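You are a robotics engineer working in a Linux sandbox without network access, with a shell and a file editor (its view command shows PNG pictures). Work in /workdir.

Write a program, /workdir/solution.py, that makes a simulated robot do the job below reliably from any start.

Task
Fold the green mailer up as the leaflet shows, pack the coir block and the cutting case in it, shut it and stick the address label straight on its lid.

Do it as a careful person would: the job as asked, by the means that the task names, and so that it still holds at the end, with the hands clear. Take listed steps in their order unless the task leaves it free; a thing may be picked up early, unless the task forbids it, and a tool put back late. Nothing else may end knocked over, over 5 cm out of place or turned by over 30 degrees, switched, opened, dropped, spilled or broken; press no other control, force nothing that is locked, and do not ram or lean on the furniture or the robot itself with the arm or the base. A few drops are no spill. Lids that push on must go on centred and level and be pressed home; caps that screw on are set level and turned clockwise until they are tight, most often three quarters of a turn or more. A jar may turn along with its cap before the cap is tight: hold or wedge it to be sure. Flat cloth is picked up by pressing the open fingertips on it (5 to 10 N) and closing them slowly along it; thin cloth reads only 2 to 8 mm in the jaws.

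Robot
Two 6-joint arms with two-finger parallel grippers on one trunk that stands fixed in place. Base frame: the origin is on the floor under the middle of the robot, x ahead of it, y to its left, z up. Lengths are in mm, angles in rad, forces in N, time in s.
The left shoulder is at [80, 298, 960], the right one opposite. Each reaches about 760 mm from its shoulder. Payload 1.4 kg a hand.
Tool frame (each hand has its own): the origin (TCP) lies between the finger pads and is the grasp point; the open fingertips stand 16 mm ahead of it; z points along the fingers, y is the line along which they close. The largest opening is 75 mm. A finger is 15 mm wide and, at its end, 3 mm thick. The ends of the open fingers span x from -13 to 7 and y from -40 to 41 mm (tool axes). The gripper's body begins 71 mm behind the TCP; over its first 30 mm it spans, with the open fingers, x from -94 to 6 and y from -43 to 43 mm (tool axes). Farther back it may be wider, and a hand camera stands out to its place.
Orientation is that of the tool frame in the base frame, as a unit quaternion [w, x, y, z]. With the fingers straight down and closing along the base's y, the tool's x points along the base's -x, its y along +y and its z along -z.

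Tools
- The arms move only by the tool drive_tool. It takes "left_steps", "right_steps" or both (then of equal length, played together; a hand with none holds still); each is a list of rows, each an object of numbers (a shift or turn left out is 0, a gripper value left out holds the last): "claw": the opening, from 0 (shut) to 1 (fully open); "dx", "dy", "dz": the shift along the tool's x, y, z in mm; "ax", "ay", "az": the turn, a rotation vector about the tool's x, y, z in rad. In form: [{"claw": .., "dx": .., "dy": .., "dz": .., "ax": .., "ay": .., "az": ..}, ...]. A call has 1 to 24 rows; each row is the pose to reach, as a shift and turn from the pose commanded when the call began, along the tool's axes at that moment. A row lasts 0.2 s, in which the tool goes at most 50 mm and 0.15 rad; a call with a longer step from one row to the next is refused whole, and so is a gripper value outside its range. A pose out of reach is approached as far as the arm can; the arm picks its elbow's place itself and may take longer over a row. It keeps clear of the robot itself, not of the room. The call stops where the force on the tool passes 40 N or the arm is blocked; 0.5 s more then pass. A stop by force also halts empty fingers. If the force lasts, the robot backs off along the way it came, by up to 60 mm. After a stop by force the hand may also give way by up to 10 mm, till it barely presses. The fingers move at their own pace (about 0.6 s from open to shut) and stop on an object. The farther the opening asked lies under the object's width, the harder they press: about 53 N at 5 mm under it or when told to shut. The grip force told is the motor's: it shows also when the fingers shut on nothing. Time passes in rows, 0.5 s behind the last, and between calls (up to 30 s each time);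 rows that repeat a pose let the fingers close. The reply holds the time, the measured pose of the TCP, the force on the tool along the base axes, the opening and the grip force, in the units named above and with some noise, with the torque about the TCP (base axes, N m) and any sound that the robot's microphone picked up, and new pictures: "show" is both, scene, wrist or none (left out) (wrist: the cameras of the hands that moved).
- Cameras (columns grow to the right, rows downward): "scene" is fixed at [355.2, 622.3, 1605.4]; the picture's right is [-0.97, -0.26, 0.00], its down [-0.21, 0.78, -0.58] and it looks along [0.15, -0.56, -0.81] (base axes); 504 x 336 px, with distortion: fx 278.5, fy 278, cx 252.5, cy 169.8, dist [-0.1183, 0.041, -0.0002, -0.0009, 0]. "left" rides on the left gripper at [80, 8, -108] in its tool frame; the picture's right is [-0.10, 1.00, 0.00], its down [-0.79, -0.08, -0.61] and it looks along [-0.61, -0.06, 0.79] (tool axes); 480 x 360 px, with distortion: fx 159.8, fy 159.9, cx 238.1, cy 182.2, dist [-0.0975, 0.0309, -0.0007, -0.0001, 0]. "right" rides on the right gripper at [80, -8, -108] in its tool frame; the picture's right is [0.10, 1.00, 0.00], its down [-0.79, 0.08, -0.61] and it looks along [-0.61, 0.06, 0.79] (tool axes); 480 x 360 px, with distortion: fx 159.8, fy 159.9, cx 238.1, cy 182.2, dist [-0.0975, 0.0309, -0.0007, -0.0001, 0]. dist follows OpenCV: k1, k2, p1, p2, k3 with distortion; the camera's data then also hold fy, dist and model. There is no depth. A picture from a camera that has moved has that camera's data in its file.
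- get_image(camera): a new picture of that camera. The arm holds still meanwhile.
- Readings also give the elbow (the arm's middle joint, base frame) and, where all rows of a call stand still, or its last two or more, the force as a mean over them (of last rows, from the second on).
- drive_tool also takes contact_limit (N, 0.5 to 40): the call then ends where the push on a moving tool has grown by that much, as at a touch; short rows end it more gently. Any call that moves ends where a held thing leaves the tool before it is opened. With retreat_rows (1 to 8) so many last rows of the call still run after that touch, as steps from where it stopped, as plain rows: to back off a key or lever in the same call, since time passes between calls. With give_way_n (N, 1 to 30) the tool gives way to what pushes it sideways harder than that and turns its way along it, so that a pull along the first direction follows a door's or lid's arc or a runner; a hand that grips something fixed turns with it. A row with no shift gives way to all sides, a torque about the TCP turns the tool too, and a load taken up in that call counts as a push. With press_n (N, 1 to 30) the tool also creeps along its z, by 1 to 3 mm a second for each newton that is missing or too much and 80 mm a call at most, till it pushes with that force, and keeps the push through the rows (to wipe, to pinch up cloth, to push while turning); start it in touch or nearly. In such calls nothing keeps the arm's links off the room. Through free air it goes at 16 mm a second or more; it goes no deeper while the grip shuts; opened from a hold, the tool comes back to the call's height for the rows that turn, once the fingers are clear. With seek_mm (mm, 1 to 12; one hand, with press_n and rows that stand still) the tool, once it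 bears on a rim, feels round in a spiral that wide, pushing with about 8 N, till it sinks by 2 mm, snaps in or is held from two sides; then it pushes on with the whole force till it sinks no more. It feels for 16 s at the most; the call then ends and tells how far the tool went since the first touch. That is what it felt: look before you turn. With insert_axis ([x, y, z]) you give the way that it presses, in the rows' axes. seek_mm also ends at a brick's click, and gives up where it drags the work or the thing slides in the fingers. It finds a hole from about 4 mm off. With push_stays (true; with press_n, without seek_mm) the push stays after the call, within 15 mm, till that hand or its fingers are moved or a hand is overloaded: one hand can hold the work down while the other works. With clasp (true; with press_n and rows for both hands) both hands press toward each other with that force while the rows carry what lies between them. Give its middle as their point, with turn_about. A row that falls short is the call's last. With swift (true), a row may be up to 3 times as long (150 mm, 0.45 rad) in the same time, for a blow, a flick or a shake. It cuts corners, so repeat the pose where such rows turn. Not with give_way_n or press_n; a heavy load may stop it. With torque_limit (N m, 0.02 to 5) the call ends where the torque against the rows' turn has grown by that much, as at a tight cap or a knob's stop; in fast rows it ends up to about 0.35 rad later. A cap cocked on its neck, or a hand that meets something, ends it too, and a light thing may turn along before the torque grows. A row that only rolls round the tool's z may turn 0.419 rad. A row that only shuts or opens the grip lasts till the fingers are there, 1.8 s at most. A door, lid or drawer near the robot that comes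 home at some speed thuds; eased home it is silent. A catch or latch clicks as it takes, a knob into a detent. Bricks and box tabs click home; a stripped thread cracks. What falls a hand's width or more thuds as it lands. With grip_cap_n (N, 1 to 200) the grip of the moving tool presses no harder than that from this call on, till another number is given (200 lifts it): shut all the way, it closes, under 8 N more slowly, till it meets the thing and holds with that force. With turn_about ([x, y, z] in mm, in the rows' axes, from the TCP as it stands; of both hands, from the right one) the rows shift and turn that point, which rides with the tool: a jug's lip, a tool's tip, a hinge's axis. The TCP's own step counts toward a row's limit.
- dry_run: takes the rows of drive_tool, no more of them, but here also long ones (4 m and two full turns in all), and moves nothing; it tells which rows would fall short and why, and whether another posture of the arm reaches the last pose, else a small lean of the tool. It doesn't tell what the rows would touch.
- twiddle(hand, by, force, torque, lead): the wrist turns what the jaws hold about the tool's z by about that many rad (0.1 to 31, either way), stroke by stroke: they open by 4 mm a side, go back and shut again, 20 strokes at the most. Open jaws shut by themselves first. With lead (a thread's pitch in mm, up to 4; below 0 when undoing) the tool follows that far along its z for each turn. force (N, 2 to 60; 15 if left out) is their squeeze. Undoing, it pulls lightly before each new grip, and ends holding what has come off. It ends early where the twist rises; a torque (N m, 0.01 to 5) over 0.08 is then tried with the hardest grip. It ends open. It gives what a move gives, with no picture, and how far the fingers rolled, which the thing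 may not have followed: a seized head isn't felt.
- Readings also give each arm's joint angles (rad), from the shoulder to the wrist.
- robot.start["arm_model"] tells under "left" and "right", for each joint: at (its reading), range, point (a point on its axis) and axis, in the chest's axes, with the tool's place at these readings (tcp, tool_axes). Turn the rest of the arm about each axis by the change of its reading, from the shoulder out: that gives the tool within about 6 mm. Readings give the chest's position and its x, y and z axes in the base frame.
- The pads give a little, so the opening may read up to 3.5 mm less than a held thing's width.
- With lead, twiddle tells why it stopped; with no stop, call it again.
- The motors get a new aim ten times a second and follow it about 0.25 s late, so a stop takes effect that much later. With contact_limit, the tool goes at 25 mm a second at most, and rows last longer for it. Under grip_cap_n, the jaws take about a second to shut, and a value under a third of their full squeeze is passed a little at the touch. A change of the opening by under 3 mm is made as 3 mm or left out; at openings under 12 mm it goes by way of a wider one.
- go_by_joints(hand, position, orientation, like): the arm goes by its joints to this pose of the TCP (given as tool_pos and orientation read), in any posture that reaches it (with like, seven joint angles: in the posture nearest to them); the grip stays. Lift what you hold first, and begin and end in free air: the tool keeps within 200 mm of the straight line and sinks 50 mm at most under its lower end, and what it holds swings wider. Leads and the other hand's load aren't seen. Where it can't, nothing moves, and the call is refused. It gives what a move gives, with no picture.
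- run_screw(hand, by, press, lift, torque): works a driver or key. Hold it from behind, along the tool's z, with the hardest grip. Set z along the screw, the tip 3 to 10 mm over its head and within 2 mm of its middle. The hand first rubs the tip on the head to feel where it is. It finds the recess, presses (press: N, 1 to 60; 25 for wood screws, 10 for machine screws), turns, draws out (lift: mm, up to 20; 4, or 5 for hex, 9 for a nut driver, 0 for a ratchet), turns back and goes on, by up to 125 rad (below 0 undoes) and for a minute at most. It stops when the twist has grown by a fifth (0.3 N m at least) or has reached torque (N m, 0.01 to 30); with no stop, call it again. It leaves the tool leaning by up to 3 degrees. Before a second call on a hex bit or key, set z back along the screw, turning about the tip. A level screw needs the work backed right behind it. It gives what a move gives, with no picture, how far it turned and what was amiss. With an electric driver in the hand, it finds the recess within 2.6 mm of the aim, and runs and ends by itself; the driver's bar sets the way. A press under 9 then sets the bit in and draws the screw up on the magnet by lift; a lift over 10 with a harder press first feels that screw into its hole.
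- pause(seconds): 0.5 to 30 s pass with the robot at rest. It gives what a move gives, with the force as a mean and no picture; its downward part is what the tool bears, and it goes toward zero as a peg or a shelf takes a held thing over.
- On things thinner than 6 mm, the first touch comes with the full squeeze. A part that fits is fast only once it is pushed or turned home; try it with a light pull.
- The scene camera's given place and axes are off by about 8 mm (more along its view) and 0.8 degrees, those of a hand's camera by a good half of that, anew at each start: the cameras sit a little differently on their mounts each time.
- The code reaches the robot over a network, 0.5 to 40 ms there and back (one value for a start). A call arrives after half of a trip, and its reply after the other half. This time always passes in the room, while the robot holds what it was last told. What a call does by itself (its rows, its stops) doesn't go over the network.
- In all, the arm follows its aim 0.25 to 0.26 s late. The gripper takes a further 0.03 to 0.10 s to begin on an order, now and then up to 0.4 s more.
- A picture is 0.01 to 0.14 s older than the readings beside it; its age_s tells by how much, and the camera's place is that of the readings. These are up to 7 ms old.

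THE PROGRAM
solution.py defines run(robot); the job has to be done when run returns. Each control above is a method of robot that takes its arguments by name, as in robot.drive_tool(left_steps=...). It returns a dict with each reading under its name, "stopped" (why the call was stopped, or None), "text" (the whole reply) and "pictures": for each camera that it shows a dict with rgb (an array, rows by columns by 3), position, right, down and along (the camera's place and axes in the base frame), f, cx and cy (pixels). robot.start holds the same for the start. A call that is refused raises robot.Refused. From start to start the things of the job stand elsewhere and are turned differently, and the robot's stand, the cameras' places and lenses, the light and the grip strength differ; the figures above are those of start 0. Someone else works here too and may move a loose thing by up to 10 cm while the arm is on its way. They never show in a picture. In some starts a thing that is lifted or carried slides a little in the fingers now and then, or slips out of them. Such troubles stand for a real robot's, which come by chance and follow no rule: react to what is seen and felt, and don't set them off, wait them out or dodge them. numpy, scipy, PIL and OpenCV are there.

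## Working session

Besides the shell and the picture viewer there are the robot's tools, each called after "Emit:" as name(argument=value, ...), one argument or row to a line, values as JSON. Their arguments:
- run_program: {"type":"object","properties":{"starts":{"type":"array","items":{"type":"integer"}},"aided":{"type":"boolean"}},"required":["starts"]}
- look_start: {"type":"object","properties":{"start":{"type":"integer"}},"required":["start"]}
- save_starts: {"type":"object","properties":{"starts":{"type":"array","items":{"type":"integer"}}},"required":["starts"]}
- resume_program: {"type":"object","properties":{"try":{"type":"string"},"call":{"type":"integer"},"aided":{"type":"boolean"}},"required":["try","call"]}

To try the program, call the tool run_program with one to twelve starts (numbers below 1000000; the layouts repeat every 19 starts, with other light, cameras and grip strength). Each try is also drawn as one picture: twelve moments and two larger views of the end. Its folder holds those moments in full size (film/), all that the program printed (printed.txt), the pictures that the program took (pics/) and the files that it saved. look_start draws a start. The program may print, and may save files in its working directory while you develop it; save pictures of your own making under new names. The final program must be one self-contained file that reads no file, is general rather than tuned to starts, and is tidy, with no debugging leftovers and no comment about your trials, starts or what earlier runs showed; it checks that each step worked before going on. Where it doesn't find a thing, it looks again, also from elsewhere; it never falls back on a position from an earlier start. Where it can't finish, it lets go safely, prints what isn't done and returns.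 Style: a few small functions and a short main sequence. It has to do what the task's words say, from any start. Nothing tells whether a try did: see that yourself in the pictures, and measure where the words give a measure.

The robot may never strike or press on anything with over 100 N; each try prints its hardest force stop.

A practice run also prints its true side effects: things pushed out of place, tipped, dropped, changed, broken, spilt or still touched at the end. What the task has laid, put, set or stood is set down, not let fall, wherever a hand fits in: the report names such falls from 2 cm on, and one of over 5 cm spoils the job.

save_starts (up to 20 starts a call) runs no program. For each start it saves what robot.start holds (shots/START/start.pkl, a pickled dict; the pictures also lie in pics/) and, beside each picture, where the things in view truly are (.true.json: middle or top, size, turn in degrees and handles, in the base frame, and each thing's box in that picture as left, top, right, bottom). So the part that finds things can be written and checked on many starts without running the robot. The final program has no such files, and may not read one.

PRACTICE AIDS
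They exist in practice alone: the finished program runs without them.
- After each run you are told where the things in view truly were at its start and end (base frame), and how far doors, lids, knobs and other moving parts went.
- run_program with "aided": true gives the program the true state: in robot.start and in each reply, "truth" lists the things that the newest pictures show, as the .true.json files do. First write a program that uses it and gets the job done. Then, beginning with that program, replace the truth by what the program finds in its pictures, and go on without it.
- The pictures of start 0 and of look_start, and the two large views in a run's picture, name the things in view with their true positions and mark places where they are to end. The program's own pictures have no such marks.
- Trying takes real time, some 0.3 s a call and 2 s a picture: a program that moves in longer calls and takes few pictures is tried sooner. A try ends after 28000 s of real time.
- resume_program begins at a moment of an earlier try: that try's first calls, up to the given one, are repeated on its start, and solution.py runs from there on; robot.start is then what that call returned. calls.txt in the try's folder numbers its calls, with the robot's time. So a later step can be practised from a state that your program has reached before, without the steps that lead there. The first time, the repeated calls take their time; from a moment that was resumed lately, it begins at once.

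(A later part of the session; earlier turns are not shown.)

View /workdir/runs/112_start78/film.png

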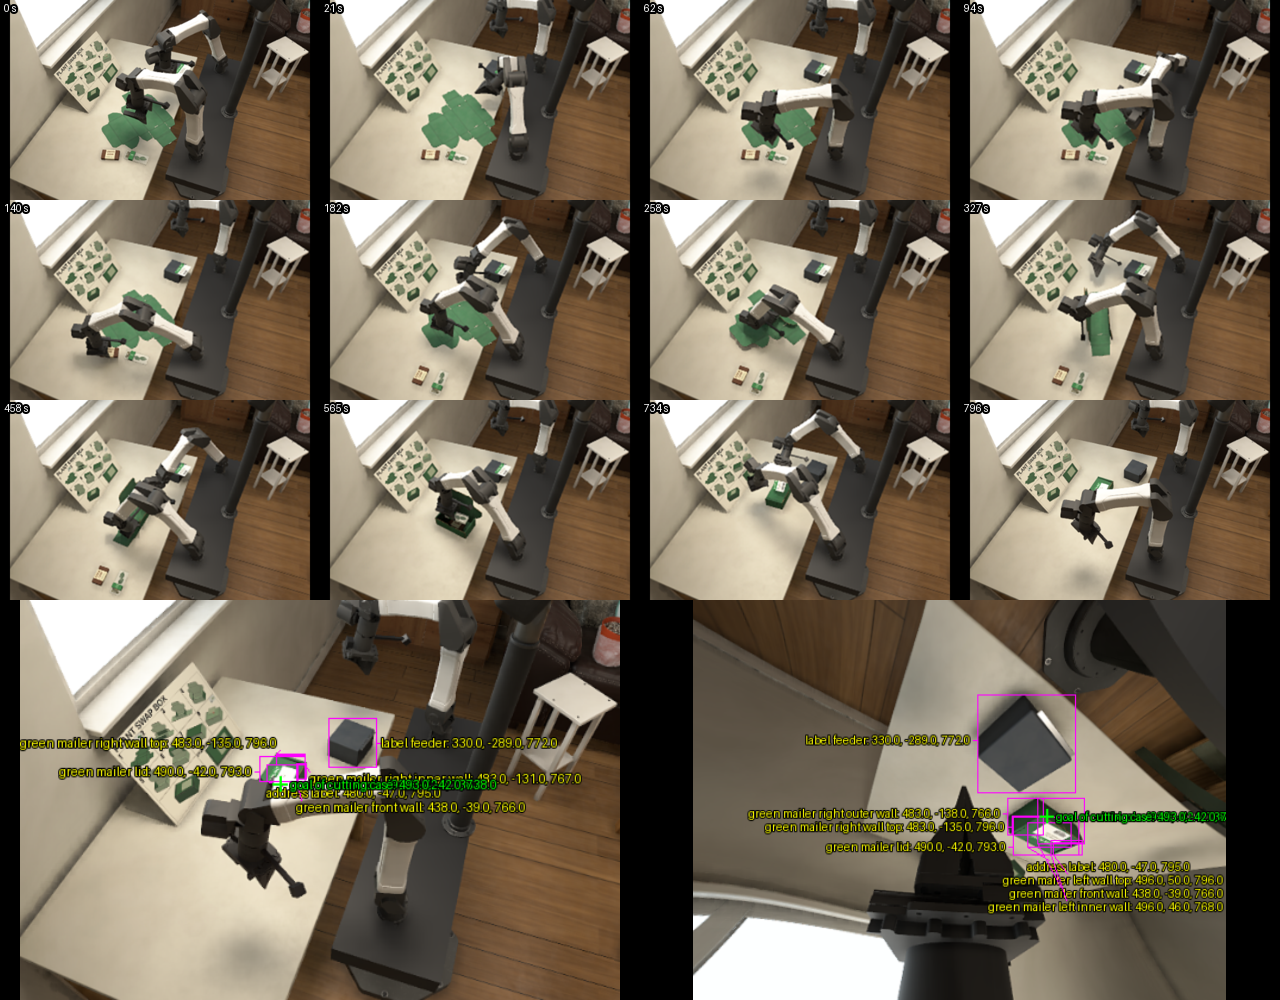

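```bash
cd /workdir && python3 - <<'E'
import cv2, numpy as np
rows=[('78',['401','403','405','407','428']),('97',['428','430','432','434','455']),('81',['412','414','416','416','437'])]
R=[]
for s,fs in rows:
    t=[]
    for f in fs:
        a=cv2.imread(f'runs/112_start{s}/pics/{f}_left.png')[0:260,200:480]; a=cv2.resize(a,None,fx=1.25,fy=1.25,interpolation=cv2.INTER_CUBIC); cv2.putText(a,s+' '+f,(2,14),0,.5,(0,255,255),1); t.append(a)
    R.append(np.hstack(t))
cv2.imwrite('tmp/c.png',np.vstack(R))
E
cat src/3_vision.py
```

```text
# ---------------------------------------------------------------- the mailer's shape

def mirrored(half):
    return half + [(u, -v) for u, v in half[::-1]]


def blank_panels():
    """name: (parent, a point on the hinge, the hinge's axis, outline), all as the blank lies flat."""
    panels = {
        'floor': (None, (51.5, 0), (0, 1), mirrored([(-51.5, 95.7), (51.5, 95.7)])),
        'front': ('floor', (-51.5, 0), (0, 1),
                  mirrored([(-98.6, .1), (-103.4, 8.5), (-110, 10.5), (-110, 92.4), (-51.5, 92.4)])),
        'back': ('floor', (51.5, 0), (0, -1), mirrored([(51.5, 92.4), (110.8, 92.4)])),
        'lid': ('back', (110.8, 0), (0, -1), mirrored([(110.8, 85), (210.2, 85)])),
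        'flap': ('lid', (210.2, 0), (0, -1), mirrored([(210.2, 80), (241.7, 80), (250.7, 77.6), (258.6, 71), (262.8, 60)]))}
    ear = [(54.5, 92.4), (108, 92.4), (106.3, 116), (92.3, 140), (58, 140), (55, 136)]
    for name, s in (('left ', 1), ('right ', -1)):
        for part, parent, outline in (
                ('front ear', 'front', [(-u, v) for u, v in ear]),
                ('back ear', 'back', ear),
                ('outer', 'floor', [(53, 95.7), (53, 154.8), (-53, 154.8), (-53, 95.7)]),
                ('top', name + 'outer', [(49.5, 154.8), (49.2, 161.7), (-49.2, 161.7), (-49.5, 154.8)]),
                ('inner', name + 'top', [(49.2, 161.7), (46, 219), (9, 219), (9, 222), (-9, 222), (-9, 219),
                                         (-46, 219), (-49.2, 161.7)]),
                ('wing', 'lid', [(112, 85), (118.6, 103.4), (131.7, 118.3), (154.3, 134.3), (186, 134.3), (203, 85)])):
            panels[name + part] = (parent, (0, s * outline[0][1]), (s, 0), [(u, s * v) for u, v in outline])
    return panels


def panel_map():
    """The number of the panel (from 1) at each millimetre of the flat blank."""
    grid = np.zeros((600, 600), np.uint8)
    for k, panel in enumerate(PANELS.values()):
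        cv2.fillPoly(grid, [np.int32((np.array(panel[3])[:, ::-1] + 300) * 16)], k + 1, shift=4)
    return grid


def panel_at(points):
    cells = np.clip(np.rint(points[..., :2]) + 300, 0, 599).astype(int)
    return PANEL_MAP[cells[..., 0], cells[..., 1]].astype(int) - 1


def panel_rims():
    """Points round each panel, their outward normals and their panel's number."""
    rims = []
    for k, panel in enumerate(PANELS.values()):
        corners = np.array(panel[3], np.float32)
        hand = np.sign(cv2.contourArea(corners, True))
        for a, b in zip(corners, np.roll(corners, -1, 0)):
            count = int(norm(b - a) / 5)
            rims += [(*(a + (b - a) * (i + .5) / count), 0, *np.cross(unit(vec(*(b - a), 0)), Z * hand), k)
                     for i in range(count)]
    rims = np.array(rims)
    return rims[:, :3], rims[:, 3:6], rims[:, 6].astype(int)


def lineage(name):
    return [name] + lineage(PANELS[name][0]) if name else []


PANELS = blank_panels()
PANEL_MAP = panel_map()
RIM, RIM_OUT, RIM_PANEL = panel_rims()
HINGES = np.array([[(*panel[1], 1.5), (*panel[2], 0)] for panel in PANELS.values()])
CARRIES = np.array([[hinge in lineage(name) for hinge in PANELS] for name in PANELS])
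FACES = np.mgrid[-108:263:12, -216:217:12, 1.5:2].reshape(3, -1).T
FACES = FACES[panel_at(FACES) >= 0]


def folded(pose, angles):
    """Shift and turn that take each panel from the flat blank to where it is.

    The floor's angle is that by which it stands off the table, about the back wall's hinge."""
    poses = {None: pose}
    for (name, panel), (point, axis) in zip(PANELS.items(), HINGES):
        R = turn(axis, angles.get(name, 0))
        poses[name] = poses[panel[0]] @ Pose(point - R @ point, R)
    return np.array([poses[name].p for name in PANELS]), np.array([poses[name].R for name in PANELS])


def each(matrices, vectors):
    return np.einsum('...ij,...j->...i', matrices, vectors)


def card_points(pose, angles, points=FACES):
    shifts, turns = folded(pose, angles)
    panels = panel_at(points)
    return shifts[panels] + each(turns[panels], points)


# ---------------------------------------------------------------- seeing

def camera_pose(picture):
    axes = np.array([picture['right'], picture['down'], picture['along']]).T
    return Pose(np.array(picture['position']), Rotation.from_matrix(axes).as_matrix())


class View:
    """A picture together with the pose of its camera and, if known, that of the label on its feeder."""

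    def __init__(self, picture, pose, feeder=None):
        self.rgb = cv2.GaussianBlur(picture['rgb'].astype(np.float32), (0, 0), 0.7)
        self.pose, self.feeder, self.dist = pose, feeder, picture['dist']
        self.focal, self.centre = vec(picture['f'], picture['fy']), vec(picture['cx'], picture['cy'])

    def project(self, points):
        local = self.pose.inverse(points)
        xy = (local[..., :2] / np.maximum(local[..., 2:], 1)).clip(-3, 3)
        k1, k2, p1, p2, _ = self.dist
        r2 = (xy ** 2).sum(-1, keepdims=True)
        xy = xy * (1 + k1 * r2 + k2 * r2 ** 2 + 2 * (xy @ vec(p2, p1))[..., None]) + r2 * vec(p2, p1)
        return xy * self.focal + self.centre

    def shows(self, pixels):
        return ((pixels > 4) & (pixels < vec(*self.rgb.shape[1::-1]) - 5)).all(-1)

    def unscreened(self, points):
        """Whether the sight lines to some points pass clear of the feeder."""
        if self.feeder is None:
            return True
        lines = self.feeder.inverse(np.linspace(self.pose.p, points, 30))
        return (abs(lines - (36, 0, -35)) > (78, 67, 43)).any(-1).all(0)


def sample(image, pixels):
    return cv2.remap(image, pixels.astype(np.float32), None, cv2.INTER_LINEAR)


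def greenness(rgb):
    return (rgb[..., 1] - np.maximum(rgb[..., 0], rgb[..., 2])) / (rgb[..., 1] + 10)


def first_panel(eye, points, shifts, turns):
    """The panel that the sight line through each point meets first, or -1."""
    origins = np.einsum('kij,ki->kj', turns, eye - shifts)[:, None]
    rays = (points - eye) @ turns
    depth = (1.5 - origins[..., 2]) / (rays[..., 2] + 1e-9)
    hit = (depth > 0) & (panel_at(origins + depth[..., None] * rays) == np.arange(len(turns))[:, None])
    return np.where(hit.any(0), np.where(hit, depth, np.inf).argmin(0), -1)


def silhouette(view, shifts, turns):
    """Points on the mailer's outline as the camera sees it, their panels, pixels and outward directions."""
    eye, turned = view.pose.p, turns[RIM_PANEL]
    middle = shifts[RIM_PANEL] + each(turned, RIM + 1.5 * Z)
    sight, face, out = middle - eye, turned[..., 2], each(turned, RIM_OUT)
    points = middle - 1.5 * face * np.sign((face * sight).sum(1))[:, None]
    across = unit(np.cross(np.cross(face, out), sight))
    across *= np.sign((across * out).sum(1))[:, None]
    pixels, tangent = view.project(points), view.project(points + np.cross(face, out))
    normal = unit((tangent - pixels)[:, ::-1] * vec(1, -1) + 1e-9)
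    normal *= np.sign(((view.project(points + across) - pixels) * normal).sum(1))[:, None]
    keep = view.shows(pixels) & (first_panel(eye, middle - 3 * across, shifts, turns) == RIM_PANEL)
    keep &= (first_panel(eye, middle + 4 * across, shifts, turns) < 0) & view.unscreened(points)
    return points[keep], RIM_PANEL[keep], pixels[keep], normal[keep]


def edge_offsets(view, pixels, normal, reach):
    """Pixels along each normal to the nearest step from green to something paler (nan if there is none)."""
    along = np.arange(-reach - 3, reach + 3.1, 0.5)
    profile = sample(view.rgb, pixels[:, None] + normal[:, None] * along[:, None])
    green, red = greenness(profile), profile[..., 0]
    step = (green[:, :-12] > 0.12) & (green[:, 12:] < 0.08) & (red[:, 12:] > 1.3 * red[:, :-12])
    rise = np.gradient(red, axis=1)
    score = np.where(step, rise[:, 6:-6] / (red[:, 12:] + 1), 0) * np.exp(-(along[6:-6] / (reach + 1)) ** 2)
    best = score.argmax(1) + 6
    before, peak, after = (rise[np.arange(len(best)), best + k] for k in (-1, 0, 1))
    fine = np.clip(0.5 * (before - after) / np.minimum(before - 2 * peak + after, -1e-3), -1, 1)
    return np.where(score.max(1) > 0.02, along[best] + fine / 2, np.nan)


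@dataclass
class Sighting:
    pose: Pose
    angles: dict
    match: float                                             # share of the outline that was seen where expected
    count: int

    def worth(self):
        return self.match ** 2 * self.count


def fit_mailer(view, pose, angles, loose, spread=(12, 12, 4, 1, 1, 4), reach=20):
    """Fit the mailer's pose and its hinges' angles to a picture; loose holds the doubt of each hinge."""
    doubt = np.r_[spread, [loose.get(name, 0.01) for name in PANELS]]
    change, now, bent = np.zeros(len(doubt)), pose, angles
    for reach in np.geomspace(reach, 2, 12):
        shifts, turns = folded(now, bent)
        points, panels, pixels, normal = silhouette(view, shifts, turns)
        if len(points) < 20:
            return Sighting(pose, angles, 0, 0)
        offsets = edge_offsets(view, pixels, normal, round(reach))
        pull = np.stack([((view.project(points + d) - pixels) * normal).sum(1) for d in np.eye(3)], 1)
        swings = np.cross(each(turns, HINGES[:, 1]), points[:, None] - shifts - each(turns, HINGES[:, 0]))
        slopes = np.c_[pull, np.radians(np.cross(points - now.p, pull)),
                       np.radians(each(swings, pull)) * CARRIES[panels]]
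        seen = np.isfinite(offsets)
        slopes, offsets, move = slopes[seen], offsets[seen], np.zeros(len(doubt))
        for _ in range(4):
            weight = 0.3 / ((reach / 3) ** 2 + (offsets - slopes @ move) ** 2)
            move = np.linalg.solve(slopes.T * weight @ slopes + np.diag(doubt ** -2.0),
                                   slopes.T * weight @ offsets - change / doubt ** 2)
        change += move
        now = Pose(pose.p + change[:3], turn(change[3:6]) @ pose.R)
        bent = {name: angles.get(name, 0) + extra for name, extra in zip(PANELS, change[6:])}
    count = int((abs(offsets - slopes @ move) < 1.3).sum())
    hidden = sample(view.rgb, (pixels + 3 * normal)[None])[0].max(1) < 70
    return Sighting(now, bent, count / max((seen | ~hidden).sum(), 1), count)


def best_places(maps, points, guess, span, yaw_span, step, count=1):
    """Level poses about a guess at which the points best cover their score maps: (view, image, weights)."""
    grid = np.mgrid[-span:span + .1:step, -span:span + .1:step, 0:1].reshape(3, -1).T + guess.p
    pitch = np.degrees(step / norm(points[:, :2], axis=1).max()) * 1.5
    yaws = guess.yaw + np.linspace(-yaw_span, yaw_span, 2 * int(np.ceil(yaw_span / pitch)) + 1)
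    scores = np.zeros((len(yaws), len(grid)))
    for row, yaw in zip(scores, yaws):
        placed = grid[:, None] + points @ turn(Z, yaw).T
        for view, image, weights in maps:
            row += (sample(image, view.project(placed)).reshape(len(grid), len(points), -1) * weights).sum((1, 2))
    places = []
    for _ in range(count):
        i, j = np.unravel_index(scores.argmax(), scores.shape)
        places.append((Pose(grid[j], turn(Z, yaws[i])), scores[i, j] / len(points) / len(maps)))
        scores[abs(wrap(yaws - yaws[i])) < 2.5 * pitch] -= 1e6 * (norm(grid - grid[j], axis=1) < 2.5 * step)
    return places


def search_mailer(view, guess, angles, loose, span, yaw_span):
    """Look for the mailer far and wide, then fit it."""
    green = greenness(view.rgb) > 0.12
    image = np.float32(np.where(green, 1, np.where(view.rgb.max(2) < 70, 0, -1)))
    points = card_points(Pose(NIL, np.eye(3)), angles, FACES[::4])
    places = best_places([(view, image, 1)], points, levelled(guess), span, yaw_span, 16, 5)
    fits = [fit_mailer(view, place, angles, loose, (25, 25, 12, 4, 4, 8)) for place, _ in places]
    return max(fits, key=Sighting.worth)


# ---------------------------------------------------------------- the loose things

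def pattern(half_size, height, patches):
    """Points over and round a thing, with weights for green, brown and dark; patches say where each colour is."""
    u, v = half_size
    points = np.mgrid[-u - 10:u + 11:4, -v - 10:v + 11:4, height:height + 1].reshape(3, -1).T.astype(float)
    points[:, :2] -= points[:, :2].mean(0)
    weights = np.zeros_like(points)
    for colour, where in patches.items():
        inside = where(*points[:, :2].T)
        weights[:, colour] = np.where(inside, 1 / inside.mean(), -2 / (1 - inside.mean())) / len(patches)
    return points, weights


GREEN, BROWN, DARK = range(3)
CONTENTS = ('coir block', 'cutting case')
SIZES = {'coir block': (45, 25), 'cutting case': (60, 24), 'label': (35, 50)}
PATTERNS = {
    'coir block': pattern(SIZES['coir block'], 13, {BROWN: lambda u, v: (abs(abs(u) - 35) < 10) & (abs(v) < 25)}),
    'cutting case': pattern(SIZES['cutting case'], 13, {
        GREEN: lambda u, v: (abs(u + 23) < 13) & (abs(v) < 25) | (abs(u - 22) < 28) & (abs(v) < 9)}),
    'packed cutting case': pattern(SIZES['cutting case'], 13, {
        GREEN: lambda u, v: (abs(u + 23) < 13) | (abs(u - 22) < 28) & (abs(v) < 9) | (abs(u) > 60) | (abs(v) > 25)}),
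    'label': pattern(SIZES['label'], 0, {
        GREEN: lambda u, v: (abs(u - 24) < 11) & (abs(v) < 50),
        DARK: lambda u, v: (u > 35) | (u > 0) & (abs(v) > 50)}),
    'label on green': pattern(SIZES['label'], 0, {GREEN: lambda u, v: (abs(u + 11) > 24) | (abs(v) > 50)})}
PATTERNS['packed coir block'] = PATTERNS['coir block']


def colours(view):
    """How green, how brown and how dark each pixel is, from 0 to 1."""
    red, green, _ = np.moveaxis(view.rgb, -1, 0)
    bright, warmth = view.rgb.max(2), (red - green) / (red + 10)
    cast = np.average(warmth, weights=1 + (view.rgb.min(2) > 0.68 * bright) * bright ** 2)
    return np.stack([(greenness(view.rgb) - 0.02) / 0.14, (warmth - cast - 0.08) / 0.16,
                     (0.85 - bright / np.percentile(bright, 85)) / 0.3], -1).clip(0, 1).astype(np.float32)


def search_thing(view, name, guess, span, yaw_span=180):
    """The pose of a thing near a guess, and how well it matches its pattern (up to 1)."""
    points, weights = PATTERNS[name]
    image = colours(view)
    rough = [(view, cv2.GaussianBlur(image, (0, 0), 1.5), weights[::5])]
    fits = []
    for pose, _ in best_places(rough, points[::5], guess, span, yaw_span, 8, 3):
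        for step in (3, 1, 0.4):
            (pose, score), = best_places([(view, image, weights)], points, pose, 3 * step, 4 * step, step)
        fits.append((pose, score))
    return max(fits, key=lambda fit: fit[1])


def top_points(name, pose):
    u, v = SIZES[name]
    return pose(np.mgrid[-u:u:9j, -v:v:5j, 17:18].reshape(3, -1).T)


def feeder_points(label):
    points = np.mgrid[-35:107:10j, -60:60:9j, -72:0:5j].reshape(3, -1).T
    return label(points[(points[:, 0] > -12) | (points[:, 2] == 0)])


def table_edge(views, frame, length, width):
    """The point along a frame's x at which the brown floor gives way to the pale table, or None."""
    points = frame(np.mgrid[0:length:1.0, -width:width + 1:10, 0:1].transpose(1, 2, 3, 0)[:, :, 0])
    votes = np.zeros(length)
    for view in views:
        pixels = view.project(points)
        green, brown, dark = np.moveaxis(sample(colours(view), pixels), -1, 0)
        pale = 1 - np.maximum.reduce([green, brown, dark])
        usable = view.shows(pixels) & (np.arange(length) < frame.inverse(view.pose.p)[0] + 30)[:, None]
        votes[3:-3] += ((brown * usable)[:-6] * (pale * usable)[6:]).sum(1)
    if votes.max() > 10:
        return frame(X * np.average(np.arange(length), weights=votes * (abs(np.arange(length) - votes.argmax()) < 7)))
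```

View /workdir/tmp/c.png

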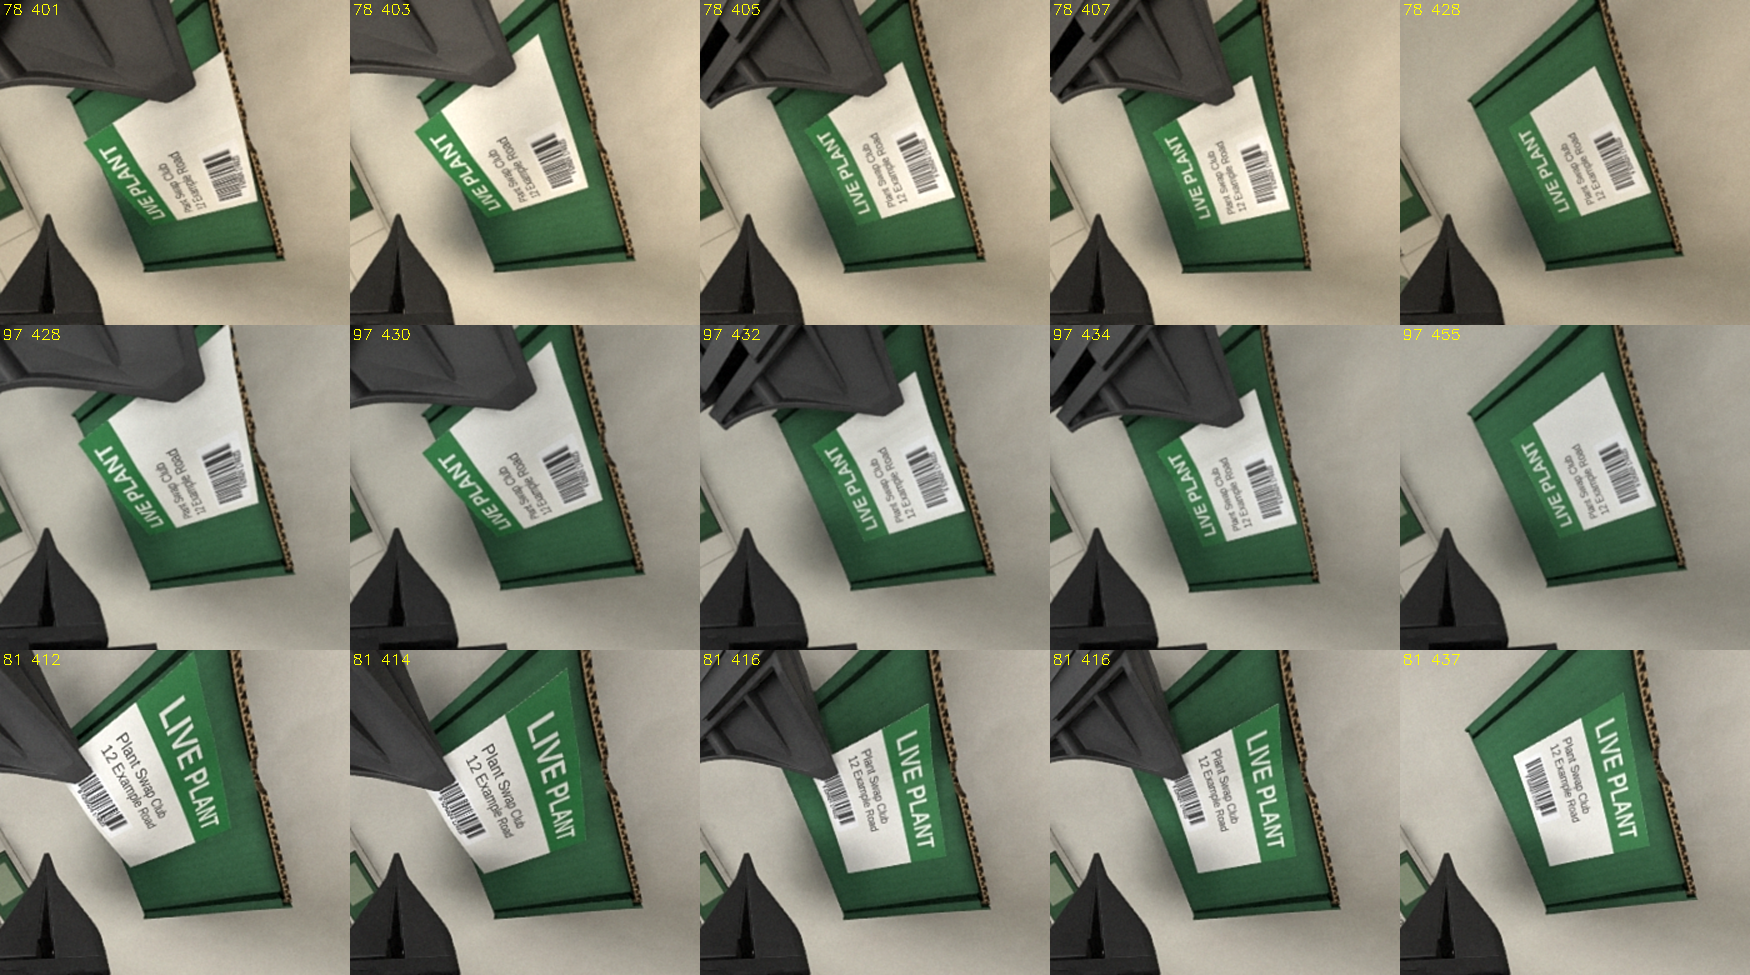

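```bash
cd /workdir && cat src/1_geometry.py src/2_arms.py src/4_rig.py
```

```text
"""Fold the mailer, pack the coir block and the cutting case, shut the lid and stick the label on.

Lengths are in mm, forces in N and angles in degrees; only joint angles are in rad.
The mailer's frame has u towards the lid, v to the left and z up from the table.
"""
from contextlib import suppress
from dataclasses import dataclass, replace
from functools import partial
from itertools import product

import cv2
import numpy as np
from numpy.linalg import norm
from scipy.optimize import least_squares
from scipy.spatial import cKDTree
from scipy.spatial.transform import Rotation

X, Y, Z = np.eye(3)
NIL = np.zeros(3)
TABLE = 735.0


class Trouble(Exception):
    """A step did not go as it should."""


# ---------------------------------------------------------------- geometry

def vec(*values):
    return np.array(values, float)


def unit(v):
    return v / norm(v, axis=-1, keepdims=True)


def sin(angle):
    return np.sin(np.radians(angle))


def cos(angle):
    return np.cos(np.radians(angle))


def wrap(angle, period=360):
    return (angle + period / 2) % period - period / 2


def bearing(v):
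    return np.degrees(np.arctan2(v[1], v[0]))


def turn(axis, angle=1):
    return Rotation.from_rotvec(np.asarray(axis, float) * angle, degrees=True).as_matrix()


def turn_of(R):
    return Rotation.from_matrix(R).as_rotvec(degrees=True)


def tool(along, x_hint):
    """The hand's axes with the fingers pointing along a direction."""
    z = unit(along)
    y = unit(np.cross(z, x_hint))
    return np.stack([np.cross(y, z), y, z], -1)


def aim(lean_u=0, lean_v=0, roll=0):
    """Fingers down, the hand leaning towards u and v; at roll 0 its camera is on the -u side."""
    return turn(vec(-lean_v, lean_u, 0)) @ turn(Z, roll) @ np.diag([-1.0, 1, -1])


@dataclass
class Pose:
    p: np.ndarray
    R: np.ndarray

    def __call__(self, points):
        return self.p + np.asarray(points, float) @ self.R.T

    def __matmul__(self, other):
        return Pose(self(other.p), self.R @ other.R)

    @property
    def inverse(self):
        return Pose(-self.p @ self.R, self.R.T)

    @property
    def yaw(self):
        return bearing(self.R[:, 0])


def flat(x, y, yaw=0, z=0):
    """A level pose at a height above the table."""
    return Pose(vec(x, y, TABLE + z), turn(Z, yaw))


def levelled(pose, z=0):
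    return flat(*pose.p[:2], pose.yaw, z)


def part_way(start, goal, share):
    return Pose(start.p + (goal.p - start.p) * share, turn(Z, wrap(goal.yaw - start.yaw) * share) @ start.R)


@dataclass
class Way:
    """A waypoint of the fingertips. What is None stays as it is; push and twist fall to nil."""
    p: object = None
    R: object = None
    gap: object = None
    push: object = 0
    twist: object = 0


def behind(way, distance, **changes):
    """The waypoint drawn back along the fingers."""
    return replace(way, p=way.p - way.R[:, 2] * distance, push=0, **changes)


ROOM = flat(0, 0)


# ---------------------------------------------------------------- arms

LINKS = (264.0, 252.3, 74.0)
WRIST = vec(-44, 0, -182.6)                                  # from the fingertips, in the hand's axes
LOWEST = np.radians([-150, -88, 3, -74, -88, -118])
HIGHEST = np.radians([150, 118, 161, 102, 88, 118])
STIFFNESS = vec(80, 80, 80, 10, 10, 10) * 1000               # N mm / rad
FRICTION = vec(4.4, 13, 9, 8, 7.5, 7.5) / 1000               # rad by which a motor trails its command
PLAY = vec(2.7, 1, 0.5, 0.3, 1.2, 1.2) / 1000                # rad by which a joint trails its motor
HAND = np.array([(0, 1, -8, 9), (-12, 1, -30, 22), (-28, 1, -58, 38),          # x, side, z, radius
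                 (0, -1, -8, 9), (-12, -1, -30, 22), (-28, -1, -58, 38),
                 (-70, 0, -88, 50), (-25, 0, -88, 52), (-44, 0, -136, 34),
                 (25, 0, -136, 22), (83, 0, -132, 30)], float)
RADII = np.r_[HAND[:, 3], 44, 40, 50, 42, 42, 42]


def spin(axis, angle):
    R = np.zeros(np.shape(angle) + (3, 3))
    i, j = (axis + 1) % 3, (axis + 2) % 3
    R[..., axis, axis] = 1
    R[..., i, i] = R[..., j, j] = np.cos(angle)
    R[..., j, i] = np.sin(angle)
    R[..., i, j] = -np.sin(angle)
    return R


def shoulder(side):
    return vec(60, 300 * side, 960)


def forward(side, q):
    """Place and axes of the fingertips, and a point on and the direction of each joint's axis."""
    R = base = spin(2, q[..., 0])
    points = [shoulder(side) + 0 * R[..., 0], shoulder(side) + 20 * R[..., 0]]
    for k, length in enumerate(LINKS, 1):
        R = R @ spin(1, q[..., k])
        points.append(points[-1] + length * R[..., 2])
    hand = R @ spin(0, q[..., 4]) @ spin(2, q[..., 5])
    axes = [base[..., 2]] + [base[..., 1]] * 3 + [R[..., 0], hand[..., 2]]
    return points[-1] - hand @ WRIST, hand, np.stack(points + points[-1:], -2), np.stack(axes, -2)


def backward(side, p, R):
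    """Joint angles for a pose of the fingertips; beyond reach the elbow's angle is negative."""
    upper, fore, neck = LINKS
    wrist = p + R @ WRIST - shoulder(side)
    q0 = np.arctan2(wrist[..., 1], wrist[..., 0])
    R = spin(2, -q0) @ R
    pitch = np.arctan2(R[..., 0, 2], R[..., 2, 2]) % (2 * np.pi)
    q4 = -np.arcsin(R[..., 1, 2].clip(-1, 1))
    out = np.hypot(wrist[..., 0], wrist[..., 1]) - 20 - neck * np.sin(pitch)
    up = wrist[..., 2] - neck * np.cos(pitch)
    bend = (out ** 2 + up ** 2 - upper ** 2 - fore ** 2) / (2 * upper * fore)
    q2 = np.arccos(bend.clip(-1, 1)) - np.maximum(bend - 1, 0)
    q1 = np.arctan2(out, up) - np.arctan2(fore * np.sin(q2), upper + fore * np.cos(q2))
    R = spin(0, -q4) @ spin(1, -pitch) @ R
    return np.stack([q0, q1, q2, pitch - q1 - q2, q4, np.arctan2(R[..., 1, 0], R[..., 0, 0])], -1)


def slack(q):
    """Degrees left to the nearest end of a joint's range; those to a straight elbow count for less."""
    return np.degrees(np.minimum((q - LOWEST) * vec(1, 1, 0.33, 1, 1, 1), HIGHEST - q)).min(-1)


def trunk_room(side, q):
    """How far the arm is from the plate that carries the shoulders."""
    p, R, points, _ = forward(side, q)
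    parts = np.stack([p + R @ vec(84, 0, -132), p + R @ vec(-36, 0, -73), p + R @ vec(-20, 0, -20),
                      points[..., 4, :], points[..., 3, :]], -2)
    away = np.hypot((parts[..., 0] - 159).clip(0), (abs(parts[..., 2] - 824.5) - 23.5).clip(0))
    return (away - vec(24, 76, 52, 40, 55)).min(-1)


class Arm:
    """One arm: its calibration, what it was told last, and the mailer's pose as it sees it."""

    def __init__(self, name, start):
        self.name, self.side = name, 1 if name == 'left' else -1
        self.read(start)
        self.offset, self.shift = np.zeros(6), NIL
        self.mount = self.given_mount = self.pose(self.q).inverse @ camera_pose(start['pictures'][name])
        self.wanted = self.sent = self.q
        self.drift = self.trim = np.zeros(6)
        self.push = self.twist = self.lever = NIL
        self.gap, self.adrift, self.frame = 75.0, False, ROOM
        self.holds, self.grasped = None, 0                   # what it holds, and how thick that was

    def read(self, reply):
        R = Rotation.from_quat(np.roll(reply[self.name + '_orientation'], -1)).as_matrix()
        self.q = backward(self.side, reply[self.name + '_tool_pos'] + 16 * R[:, 2], R)
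        self.width = reply[self.name + '_width']

    def pose(self, q):
        p, R = forward(self.side, q + self.offset)[:2]
        return Pose(p + self.shift, R)

    @property
    def at(self):
        """The joint angles that the last reading stands for."""
        return self.q - PLAY * self.drift

    @property
    def lag(self):
        """How far the fingertips are from where they are meant to be, in the mailer's axes."""
        return (self.pose(self.at).p - self.pose(self.wanted).p) @ self.frame.R

    def joints(self, p, R):
        return backward(self.side, p - self.shift, R) - self.offset

    def reaches(self, q, margin=4):
        return (slack(q) > margin) & (trunk_room(self.side, q) > 4 * margin)

    def solve(self, p, R):
        """Joint angles for the fingertips' pose; at the end of a joint's range the hand tips a little instead."""
        def miss(q):
            pose = self.pose(q)
            return np.r_[pose.p - p, turn_of(pose.R @ R.T) * 0.2]

        q, bounds = self.joints(p, R), (LOWEST + 0.035, HIGHEST - 0.035)
        if slack(q) < 2:
            q = least_squares(miss, q.clip(LOWEST + 0.04, HIGHEST - 0.04), bounds=bounds, max_nfev=20).x
        if norm(miss(q)) > 3 or trunk_room(self.side, q) < 0:
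            raise Trouble(f'the {self.name} arm cannot reach {p.round()}')
        return q

    def here(self, frame=None):
        """The pose that the fingertips are meant to have, as a waypoint."""
        pose = (frame or self.frame).inverse @ self.pose(self.wanted)
        return Way(pose.p, pose.R)

    def spheres(self, q, gap=None):
        """Centres of the spheres (RADII) that wrap hand and forearm."""
        p, R, points, axes = forward(self.side, q + self.offset)
        hand = HAND[:, :3] * vec(1, (self.gap if gap is None else gap) / 2, 1)
        wrist, neck, elbow = points[..., 4, :], points[..., 3, :], points[..., 2, :]
        arm = [wrist, wrist - 65 * axes[..., 4, :]] + [neck + (elbow - neck) * t for t in (0, .3, .6, .9)]
        return np.concatenate([p[..., None, :] + hand @ np.swapaxes(R, -1, -2), np.stack(arm, -2)], -2) + self.shift

    def command(self, q, push, twist, gap):
        """What to tell the soft joints so that they reach q against friction and press as asked."""
        self.drift = np.clip(self.drift + (q - self.wanted) / 0.002, -1, 1)
        self.wanted, self.push, self.twist, self.gap = q, push, twist, gap
        p, R, points, axes = forward(self.side, q)
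        torque = np.cross(axes, p + R @ self.lever - points) @ push + axes @ twist
        q = q + (FRICTION + PLAY) * self.drift + self.trim + torque / STIFFNESS
        return np.clip(q, LOWEST + .01, HIGHEST - .01), gap

    def tcp(self, q):
        p, R = forward(self.side, q)[:2]
        return Pose(p - 16 * R[:, 2], R)

    def steps(self, rows):
        origin, steps = self.tcp(self.sent).inverse, []
        for self.sent, gap in rows:
            step = origin @ self.tcp(self.sent)
            values = np.r_[step.p, np.radians(turn_of(step.R)), gap / 75].tolist()
            steps.append(dict(zip(('dx', 'dy', 'dz', 'ax', 'ay', 'az', 'claw'), values)))
        return steps


def subdivided(rows):
    """The arms' rows, split so that no step is longer than the robot takes."""
    fine = {arm: [] for arm in rows}
    for row in zip(*rows.values()):
        last = {arm: fine[arm][-1][0] if fine[arm] else arm.sent for arm in rows}
        moves = [arm.tcp(last[arm]).inverse @ arm.tcp(q) for arm, (q, _) in zip(rows, row)]
        parts = 1 + int(max(max(norm(move.p) / 46, norm(turn_of(move.R)) / 8) for move in moves))
        for arm, (q, gap) in zip(rows, row):
            fine[arm] += [(between, gap) for between in np.linspace(last[arm], q, parts + 1)[1:]]
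    return fine


# ---------------------------------------------------------------- moving

class Rig:
    """The robot, and what is known of the things on the table."""

    def __init__(self, robot):
        self.robot = robot
        self.arms = self.left, self.right = Arm('left', robot.start), Arm('right', robot.start)
        self.angles = dict.fromkeys(PANELS, 0)               # of the mailer's hinges
        self.doubts = {**dict.fromkeys(PANELS, 1), 'floor': 0.01}
        self.things = {}                                     # poses of block, case and label
        self.feeder = np.mgrid[200:700:25, -600:-90:25, TABLE + 80:TABLE + 81].reshape(3, -1).T
        self.edge = self.end = None                          # x of the table's front edge, y of its left end
        self.heard, self.tries, self.label_hold = '', 0, None
        self.random = np.random.default_rng(0)

    def other(self, arm):
        return self.right if arm is self.left else self.left

    def call(self, control, **arguments):
        try:
            reply = getattr(self.robot, control)(**arguments)
        except self.robot.Refused as refusal:
            raise Trouble(str(refusal))
        if 'left_tool_pos' in reply:
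            for arm in self.arms:
                arm.read(reply)
        self.heard += reply['text']
        return reply

    def pause(self, seconds):
        self.call('pause', seconds=seconds)

    def play(self, plans, **options):
        """Run rows of (joint angles, push, twist, gap) for one arm or both."""
        rows, balks = {arm: [arm.command(*row) for row in plan] for arm, plan in plans.items()}, 0
        while all(rows.values()):
            rows, held = subdivided(rows), {arm: (arm.sent, arm.gap) for arm in self.arms}
            steps = {arm.name + '_steps': arm.steps(plan[:24]) for arm, plan in rows.items()}
            reply, done = self.call('drive_tool', **steps, **options), 24
            if reply['stopped'] or 'out of reach' in reply['text']:
                for arm in self.arms:                        # the robot now aims at where the hands are
                    arm.sent, arm.adrift = arm.q, True
                reason = reply['stopped'] or 'a pose was out of reach'
                lost = any(arm.holds and arm.width < 0.9 < arm.grasped and arm.name in reason for arm in self.arms)
                balks += 'blocked' in reason
                harmless = 'held thing left' in reason or 'blocked' in reason and balks < 2
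                if lost or not harmless or self.left.holds in CONTENTS:
                    for arm in self.arms:
                        arm.wanted, arm.push, arm.twist = arm.q, NIL, NIL
                    raise Trouble(reason)
                count = len(next(iter(rows.values())))
                rows = {arm: rows.get(arm, [held[arm]] * count) for arm in self.arms}
                done = min(int(reason.split()[3]), count - 1)
            rows = {arm: plan[done:] for arm, plan in rows.items()}

    def move(self, paths, frame=None, step=25, **options):
        """Lead the fingertips straight from waypoint to waypoint, given in the mailer's frame or another."""
        plans = {arm: [] for arm in paths}
        now = {arm: replace(arm.here(ROOM), gap=arm.gap, push=arm.push, twist=arm.twist) for arm in paths}
        for i in range(max(map(len, paths.values()))):
            then = {arm: in_room(path[min(i, len(path) - 1)], frame or arm.frame, now[arm]) for arm, path in paths.items()}
            count = max(rows_between(now[arm], then[arm], step) for arm in paths)
            for arm in paths:
                for t in np.arange(1, count + 1) / count:
                    way = blend(now[arm], then[arm], t)
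                    plans[arm].append((arm.solve(ROOM(way.p), way.R), way.push, way.twist, way.gap))
            now = then
        self.play(plans, **options)

    def go(self, arm, *ways, **options):
        self.move({arm: ways}, **options)

    def travel(self, arm, way, frame=None):
        """Go through free air to a waypoint, round whatever is in the way."""
        way = in_room(way, frame or arm.frame, replace(arm.here(ROOM), gap=arm.gap))
        self.travel_to_joints(arm, arm.solve(ROOM(way.p), way.R), way.gap)

    def travel_to_joints(self, arm, goal, gap):
        if arm.adrift:
            tcp = arm.tcp(arm.sent)
            quaternion = np.roll(Rotation.from_matrix(tcp.R).as_quat(), 1)
            self.call('go_by_joints', hand=arm.name, position=tcp.p.tolist(), orientation=quaternion.tolist())
        arm.adrift, arm.trim = False, np.zeros(6)
        corners, plan = find_route(arm, goal, max(gap, arm.gap), self.obstacles(arm), self.random), []
        for a, b in zip(corners, corners[1:]):
            plan += [(q, NIL, NIL, gap) for q in np.linspace(a, b, 2 + int(sweep(b - a) / 36))[1:]]
        self.play({arm: plan})
        if norm(arm.lag) > 30:
            raise Trouble(f'the {arm.name} hand is caught on something')

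    def settle(self, arm):
        """Take up what friction and sag have left of the last move."""
        arm.trim = arm.trim + (arm.wanted - arm.at).clip(-0.03, 0.03)
        self.play({arm: [(arm.wanted, arm.push, arm.twist, arm.gap)]})

    def fixtures(self):
        return np.vstack([self.feeder] + [top_points(name, self.things[name]) for name in CONTENTS if name in self.things])

    def obstacles(self, arm):
        other = self.other(arm)
        shell = unit(np.mgrid[-1:2:.9, -1:2:.9, -1:2:.9].reshape(3, -1).T)
        hand = other.spheres(other.q)[:, None] + RADII[:, None, None] * shell
        return np.vstack([hand.reshape(-1, 3), self.fixtures(), card_points(arm.frame, self.angles)])

    def view(self, arm):
        picture = self.call('get_image', camera=arm.name)['pictures'][arm.name]
        return View(picture, arm.pose(arm.at) @ arm.mount, self.things.get('label'))

    def put_mailer(self, pose):
        for arm in self.arms:
            arm.frame = pose

    def bend(self, angles, doubt=6):
        """Note how some hinges are expected to stand."""
        self.angles = {**self.angles, **angles}
        self.doubts = {**self.doubts, **dict.fromkeys(angles, doubt)}

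    def look(self, arm, *options):
        """See through a hand's camera where the mailer is and how its hinges stand; options are other likely angles."""
        view, guess, doubts = self.view(arm), levelled(arm.frame), self.doubts
        options = [{**self.angles, **option} for option in ({}, *options)]
        seen = max((fit_mailer(view, guess, angles, doubts) for angles in options), key=Sighting.worth)
        for enough, span, yaw_span in ((0.7, 112, 35), (0.5, 200, 180)):
            if seen.match < enough:
                found = levelled(search_mailer(view, guess, seen.angles, doubts, span, yaw_span).pose)
                seen = max(seen, *(fit_mailer(view, found, angles, doubts) for angles in options), key=Sighting.worth)
        if seen.match < 0.5 or seen.count < 30:
            raise Trouble('the mailer was not seen')
        self.angles = {**self.angles, **{name: angle for name, angle in seen.angles.items() if doubts[name] > 2}}
        arm.frame = seen.pose
        if not self.other(arm).holds:
            self.other(arm).frame = levelled(seen.pose)
        return view

    def carry(self, arm, goal, lift=0):
        """Slide or lift the mailer to a pose with the hand that holds it."""
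        start, grip = levelled(arm.frame), arm.here(levelled(arm.frame))
        shares = np.linspace(0, 1, 2 + int(abs(wrap(goal.yaw - start.yaw)) / 8))
        frames = [levelled(part_way(start, goal, share), lift) for share in shares] + [goal]
        try:
            self.go(arm, *[in_room(grip, frame, Way()) for frame in frames], frame=ROOM, step=12)
        finally:
            end = levelled(arm.pose(arm.wanted) @ Pose(grip.p, grip.R).inverse)
            self.other(arm).frame, arm.frame = end, end @ start.inverse @ arm.frame


def in_room(way, frame, before):
    """The waypoint in the room's frame, with what it leaves out taken from the one before."""
    frame = ROOM.inverse @ frame
    return Way(before.p if way.p is None else frame(way.p), before.R if way.R is None else frame.R @ way.R,
               before.gap if way.gap is None else way.gap, frame.R @ (way.push + NIL), frame.R @ (way.twist + NIL))


def rows_between(a, b, step):
    needs = (norm(b.p - a.p) / step, norm(turn_of(a.R.T @ b.R)) / 5, norm(b.push - a.push) / 3, abs(b.gap - a.gap) / 20)
    return max(1, int(np.ceil(max(needs) - 0.02)))


def blend(a, b, t):
    p, gap, push, twist = (x + (y - x) * t for x, y in ((a.p, b.p), (a.gap, b.gap), (a.push, b.push), (a.twist, b.twist)))
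    return Way(p, a.R @ turn(turn_of(a.R.T @ b.R), t), gap, push, twist)


def sweep(change):
    """About how far the hand goes for a change of the joint angles."""
    return norm(change * vec(520, 560, 450, 300, 300, 300), axis=-1)


def clearance(spheres, tree, floor=TABLE, radii=RADII):
    x, y, z = np.moveaxis(spheres, -1, 0)
    beyond = 700 + 0.3 * (z - TABLE) - x                     # the leaflet stands behind the work
    return np.minimum.reduce([tree.query(spheres, distance_upper_bound=100)[0], z - floor, beyond, 660 - y]) - radii


def find_route(arm, goal, gap, obstacles, random):
    """Corners, in joint space, of a short way that keeps clear of everything."""
    tree, start = cKDTree(obstacles), arm.wanted
    ends = arm.spheres(np.array([start, goal]), gap)[:, None]
    tight, trunk = clearance(ends, tree), trunk_room(arm.side, np.array([start, goal])).min()

    def free(a, b):
        q = np.linspace(a, b, 2 + int(sweep(b - a) / 15))
        spheres = arm.spheres(q, gap)
        need = np.minimum(margin, (tight - 3 + margin / 200 * norm(spheres - ends, axis=-1)).min(0))
        return (clearance(spheres, tree) > need).all() and trunk_room(arm.side, q).min() > min(20, trunk - 2)

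    def near(q, other):
        pose, ways = arm.pose(q), [q]
        for size in np.linspace(0.15, 1, 40):
            p = pose.p + size * (random.normal(0, 60, 3) + random.uniform(0, 160) * Z - random.uniform(0, 120) * pose.R[:, 2])
            ways.append(arm.joints(p, pose.R) + (other - q) * random.uniform(0, 0.5) * size)
        return [way for way in ways if way is q or slack(way) > 2 and free(q, way)]

    for margin in (30, 20, 10, 4):
        if free(start, goal):
            return [start, goal]
        lasts = near(goal, start)
        routes = [[start, a, b, goal] for a in near(start, goal) for b in lasts]
        for route in sorted(routes, key=lambda route: sweep(np.diff(route, axis=0)).sum())[:400]:
            if free(*route[1:3]):
                return route
    raise Trouble(f'no free way for the {arm.name} arm')


def comfort(rig, arm, way, places, turns, card=None):
    """For the mailer at each of some poses, how well the arm can take a waypoint: about the degrees it has to spare."""
    q = arm.joints(places + turns @ np.asarray(way.p, float), turns @ way.R)
    spheres = arm.spheres(q, 40)
    room = clearance(spheres, cKDTree(rig.fixtures()), -np.inf)[:, RADII > 25].min(1)
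    if card:
        wrist = (spheres[:, len(HAND):] - places[:, None]) @ turns
        room = np.minimum(room, (card.query(wrist)[0] - RADII[len(HAND):]).min(1))
    return np.minimum.reduce([slack(q), trunk_room(arm.side, q) / 3 - 2, room / 2 + 4])


def best_spot(rig, near, work, spread=(60, 90, 20)):
    """The pose near a given one at which the mailer is on the table and the arms best reach their waypoints."""
    dx, dy, dyaw = spread
    grid = np.mgrid[-dx:dx + 1:12, -dy:dy + 1:15, -dyaw:dyaw + 1:4].reshape(3, -1).T
    places, turns = near.p + grid * vec(1, 1, 0), spin(2, np.radians(near.yaw + grid[:, 2]))
    card = card_points(Pose(NIL, np.eye(3)), rig.angles)[::2]
    scores = [comfort(rig, arm, way, places, turns, cKDTree(card)) for arm, ways in work.items() for way in ways]
    card = places[:, None] + card @ turns.transpose(0, 2, 1)
    scores.append(clearance(card, cKDTree(rig.fixtures()), -np.inf, 0).min(1) / 2)
    scores.append(places[:, 0] - rig.edge - 60)
    best = (np.minimum(np.min(scores, 0), 12) - norm(grid * vec(1, 1, 4), axis=1) / 50).argmax()
    return Pose(places[best], turns[best])


def ease(rig, arm, way, *frames):
    return comfort(rig, arm, way, np.array([frame.p for frame in frames]), np.array([frame.R for frame in frames])).min()
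```

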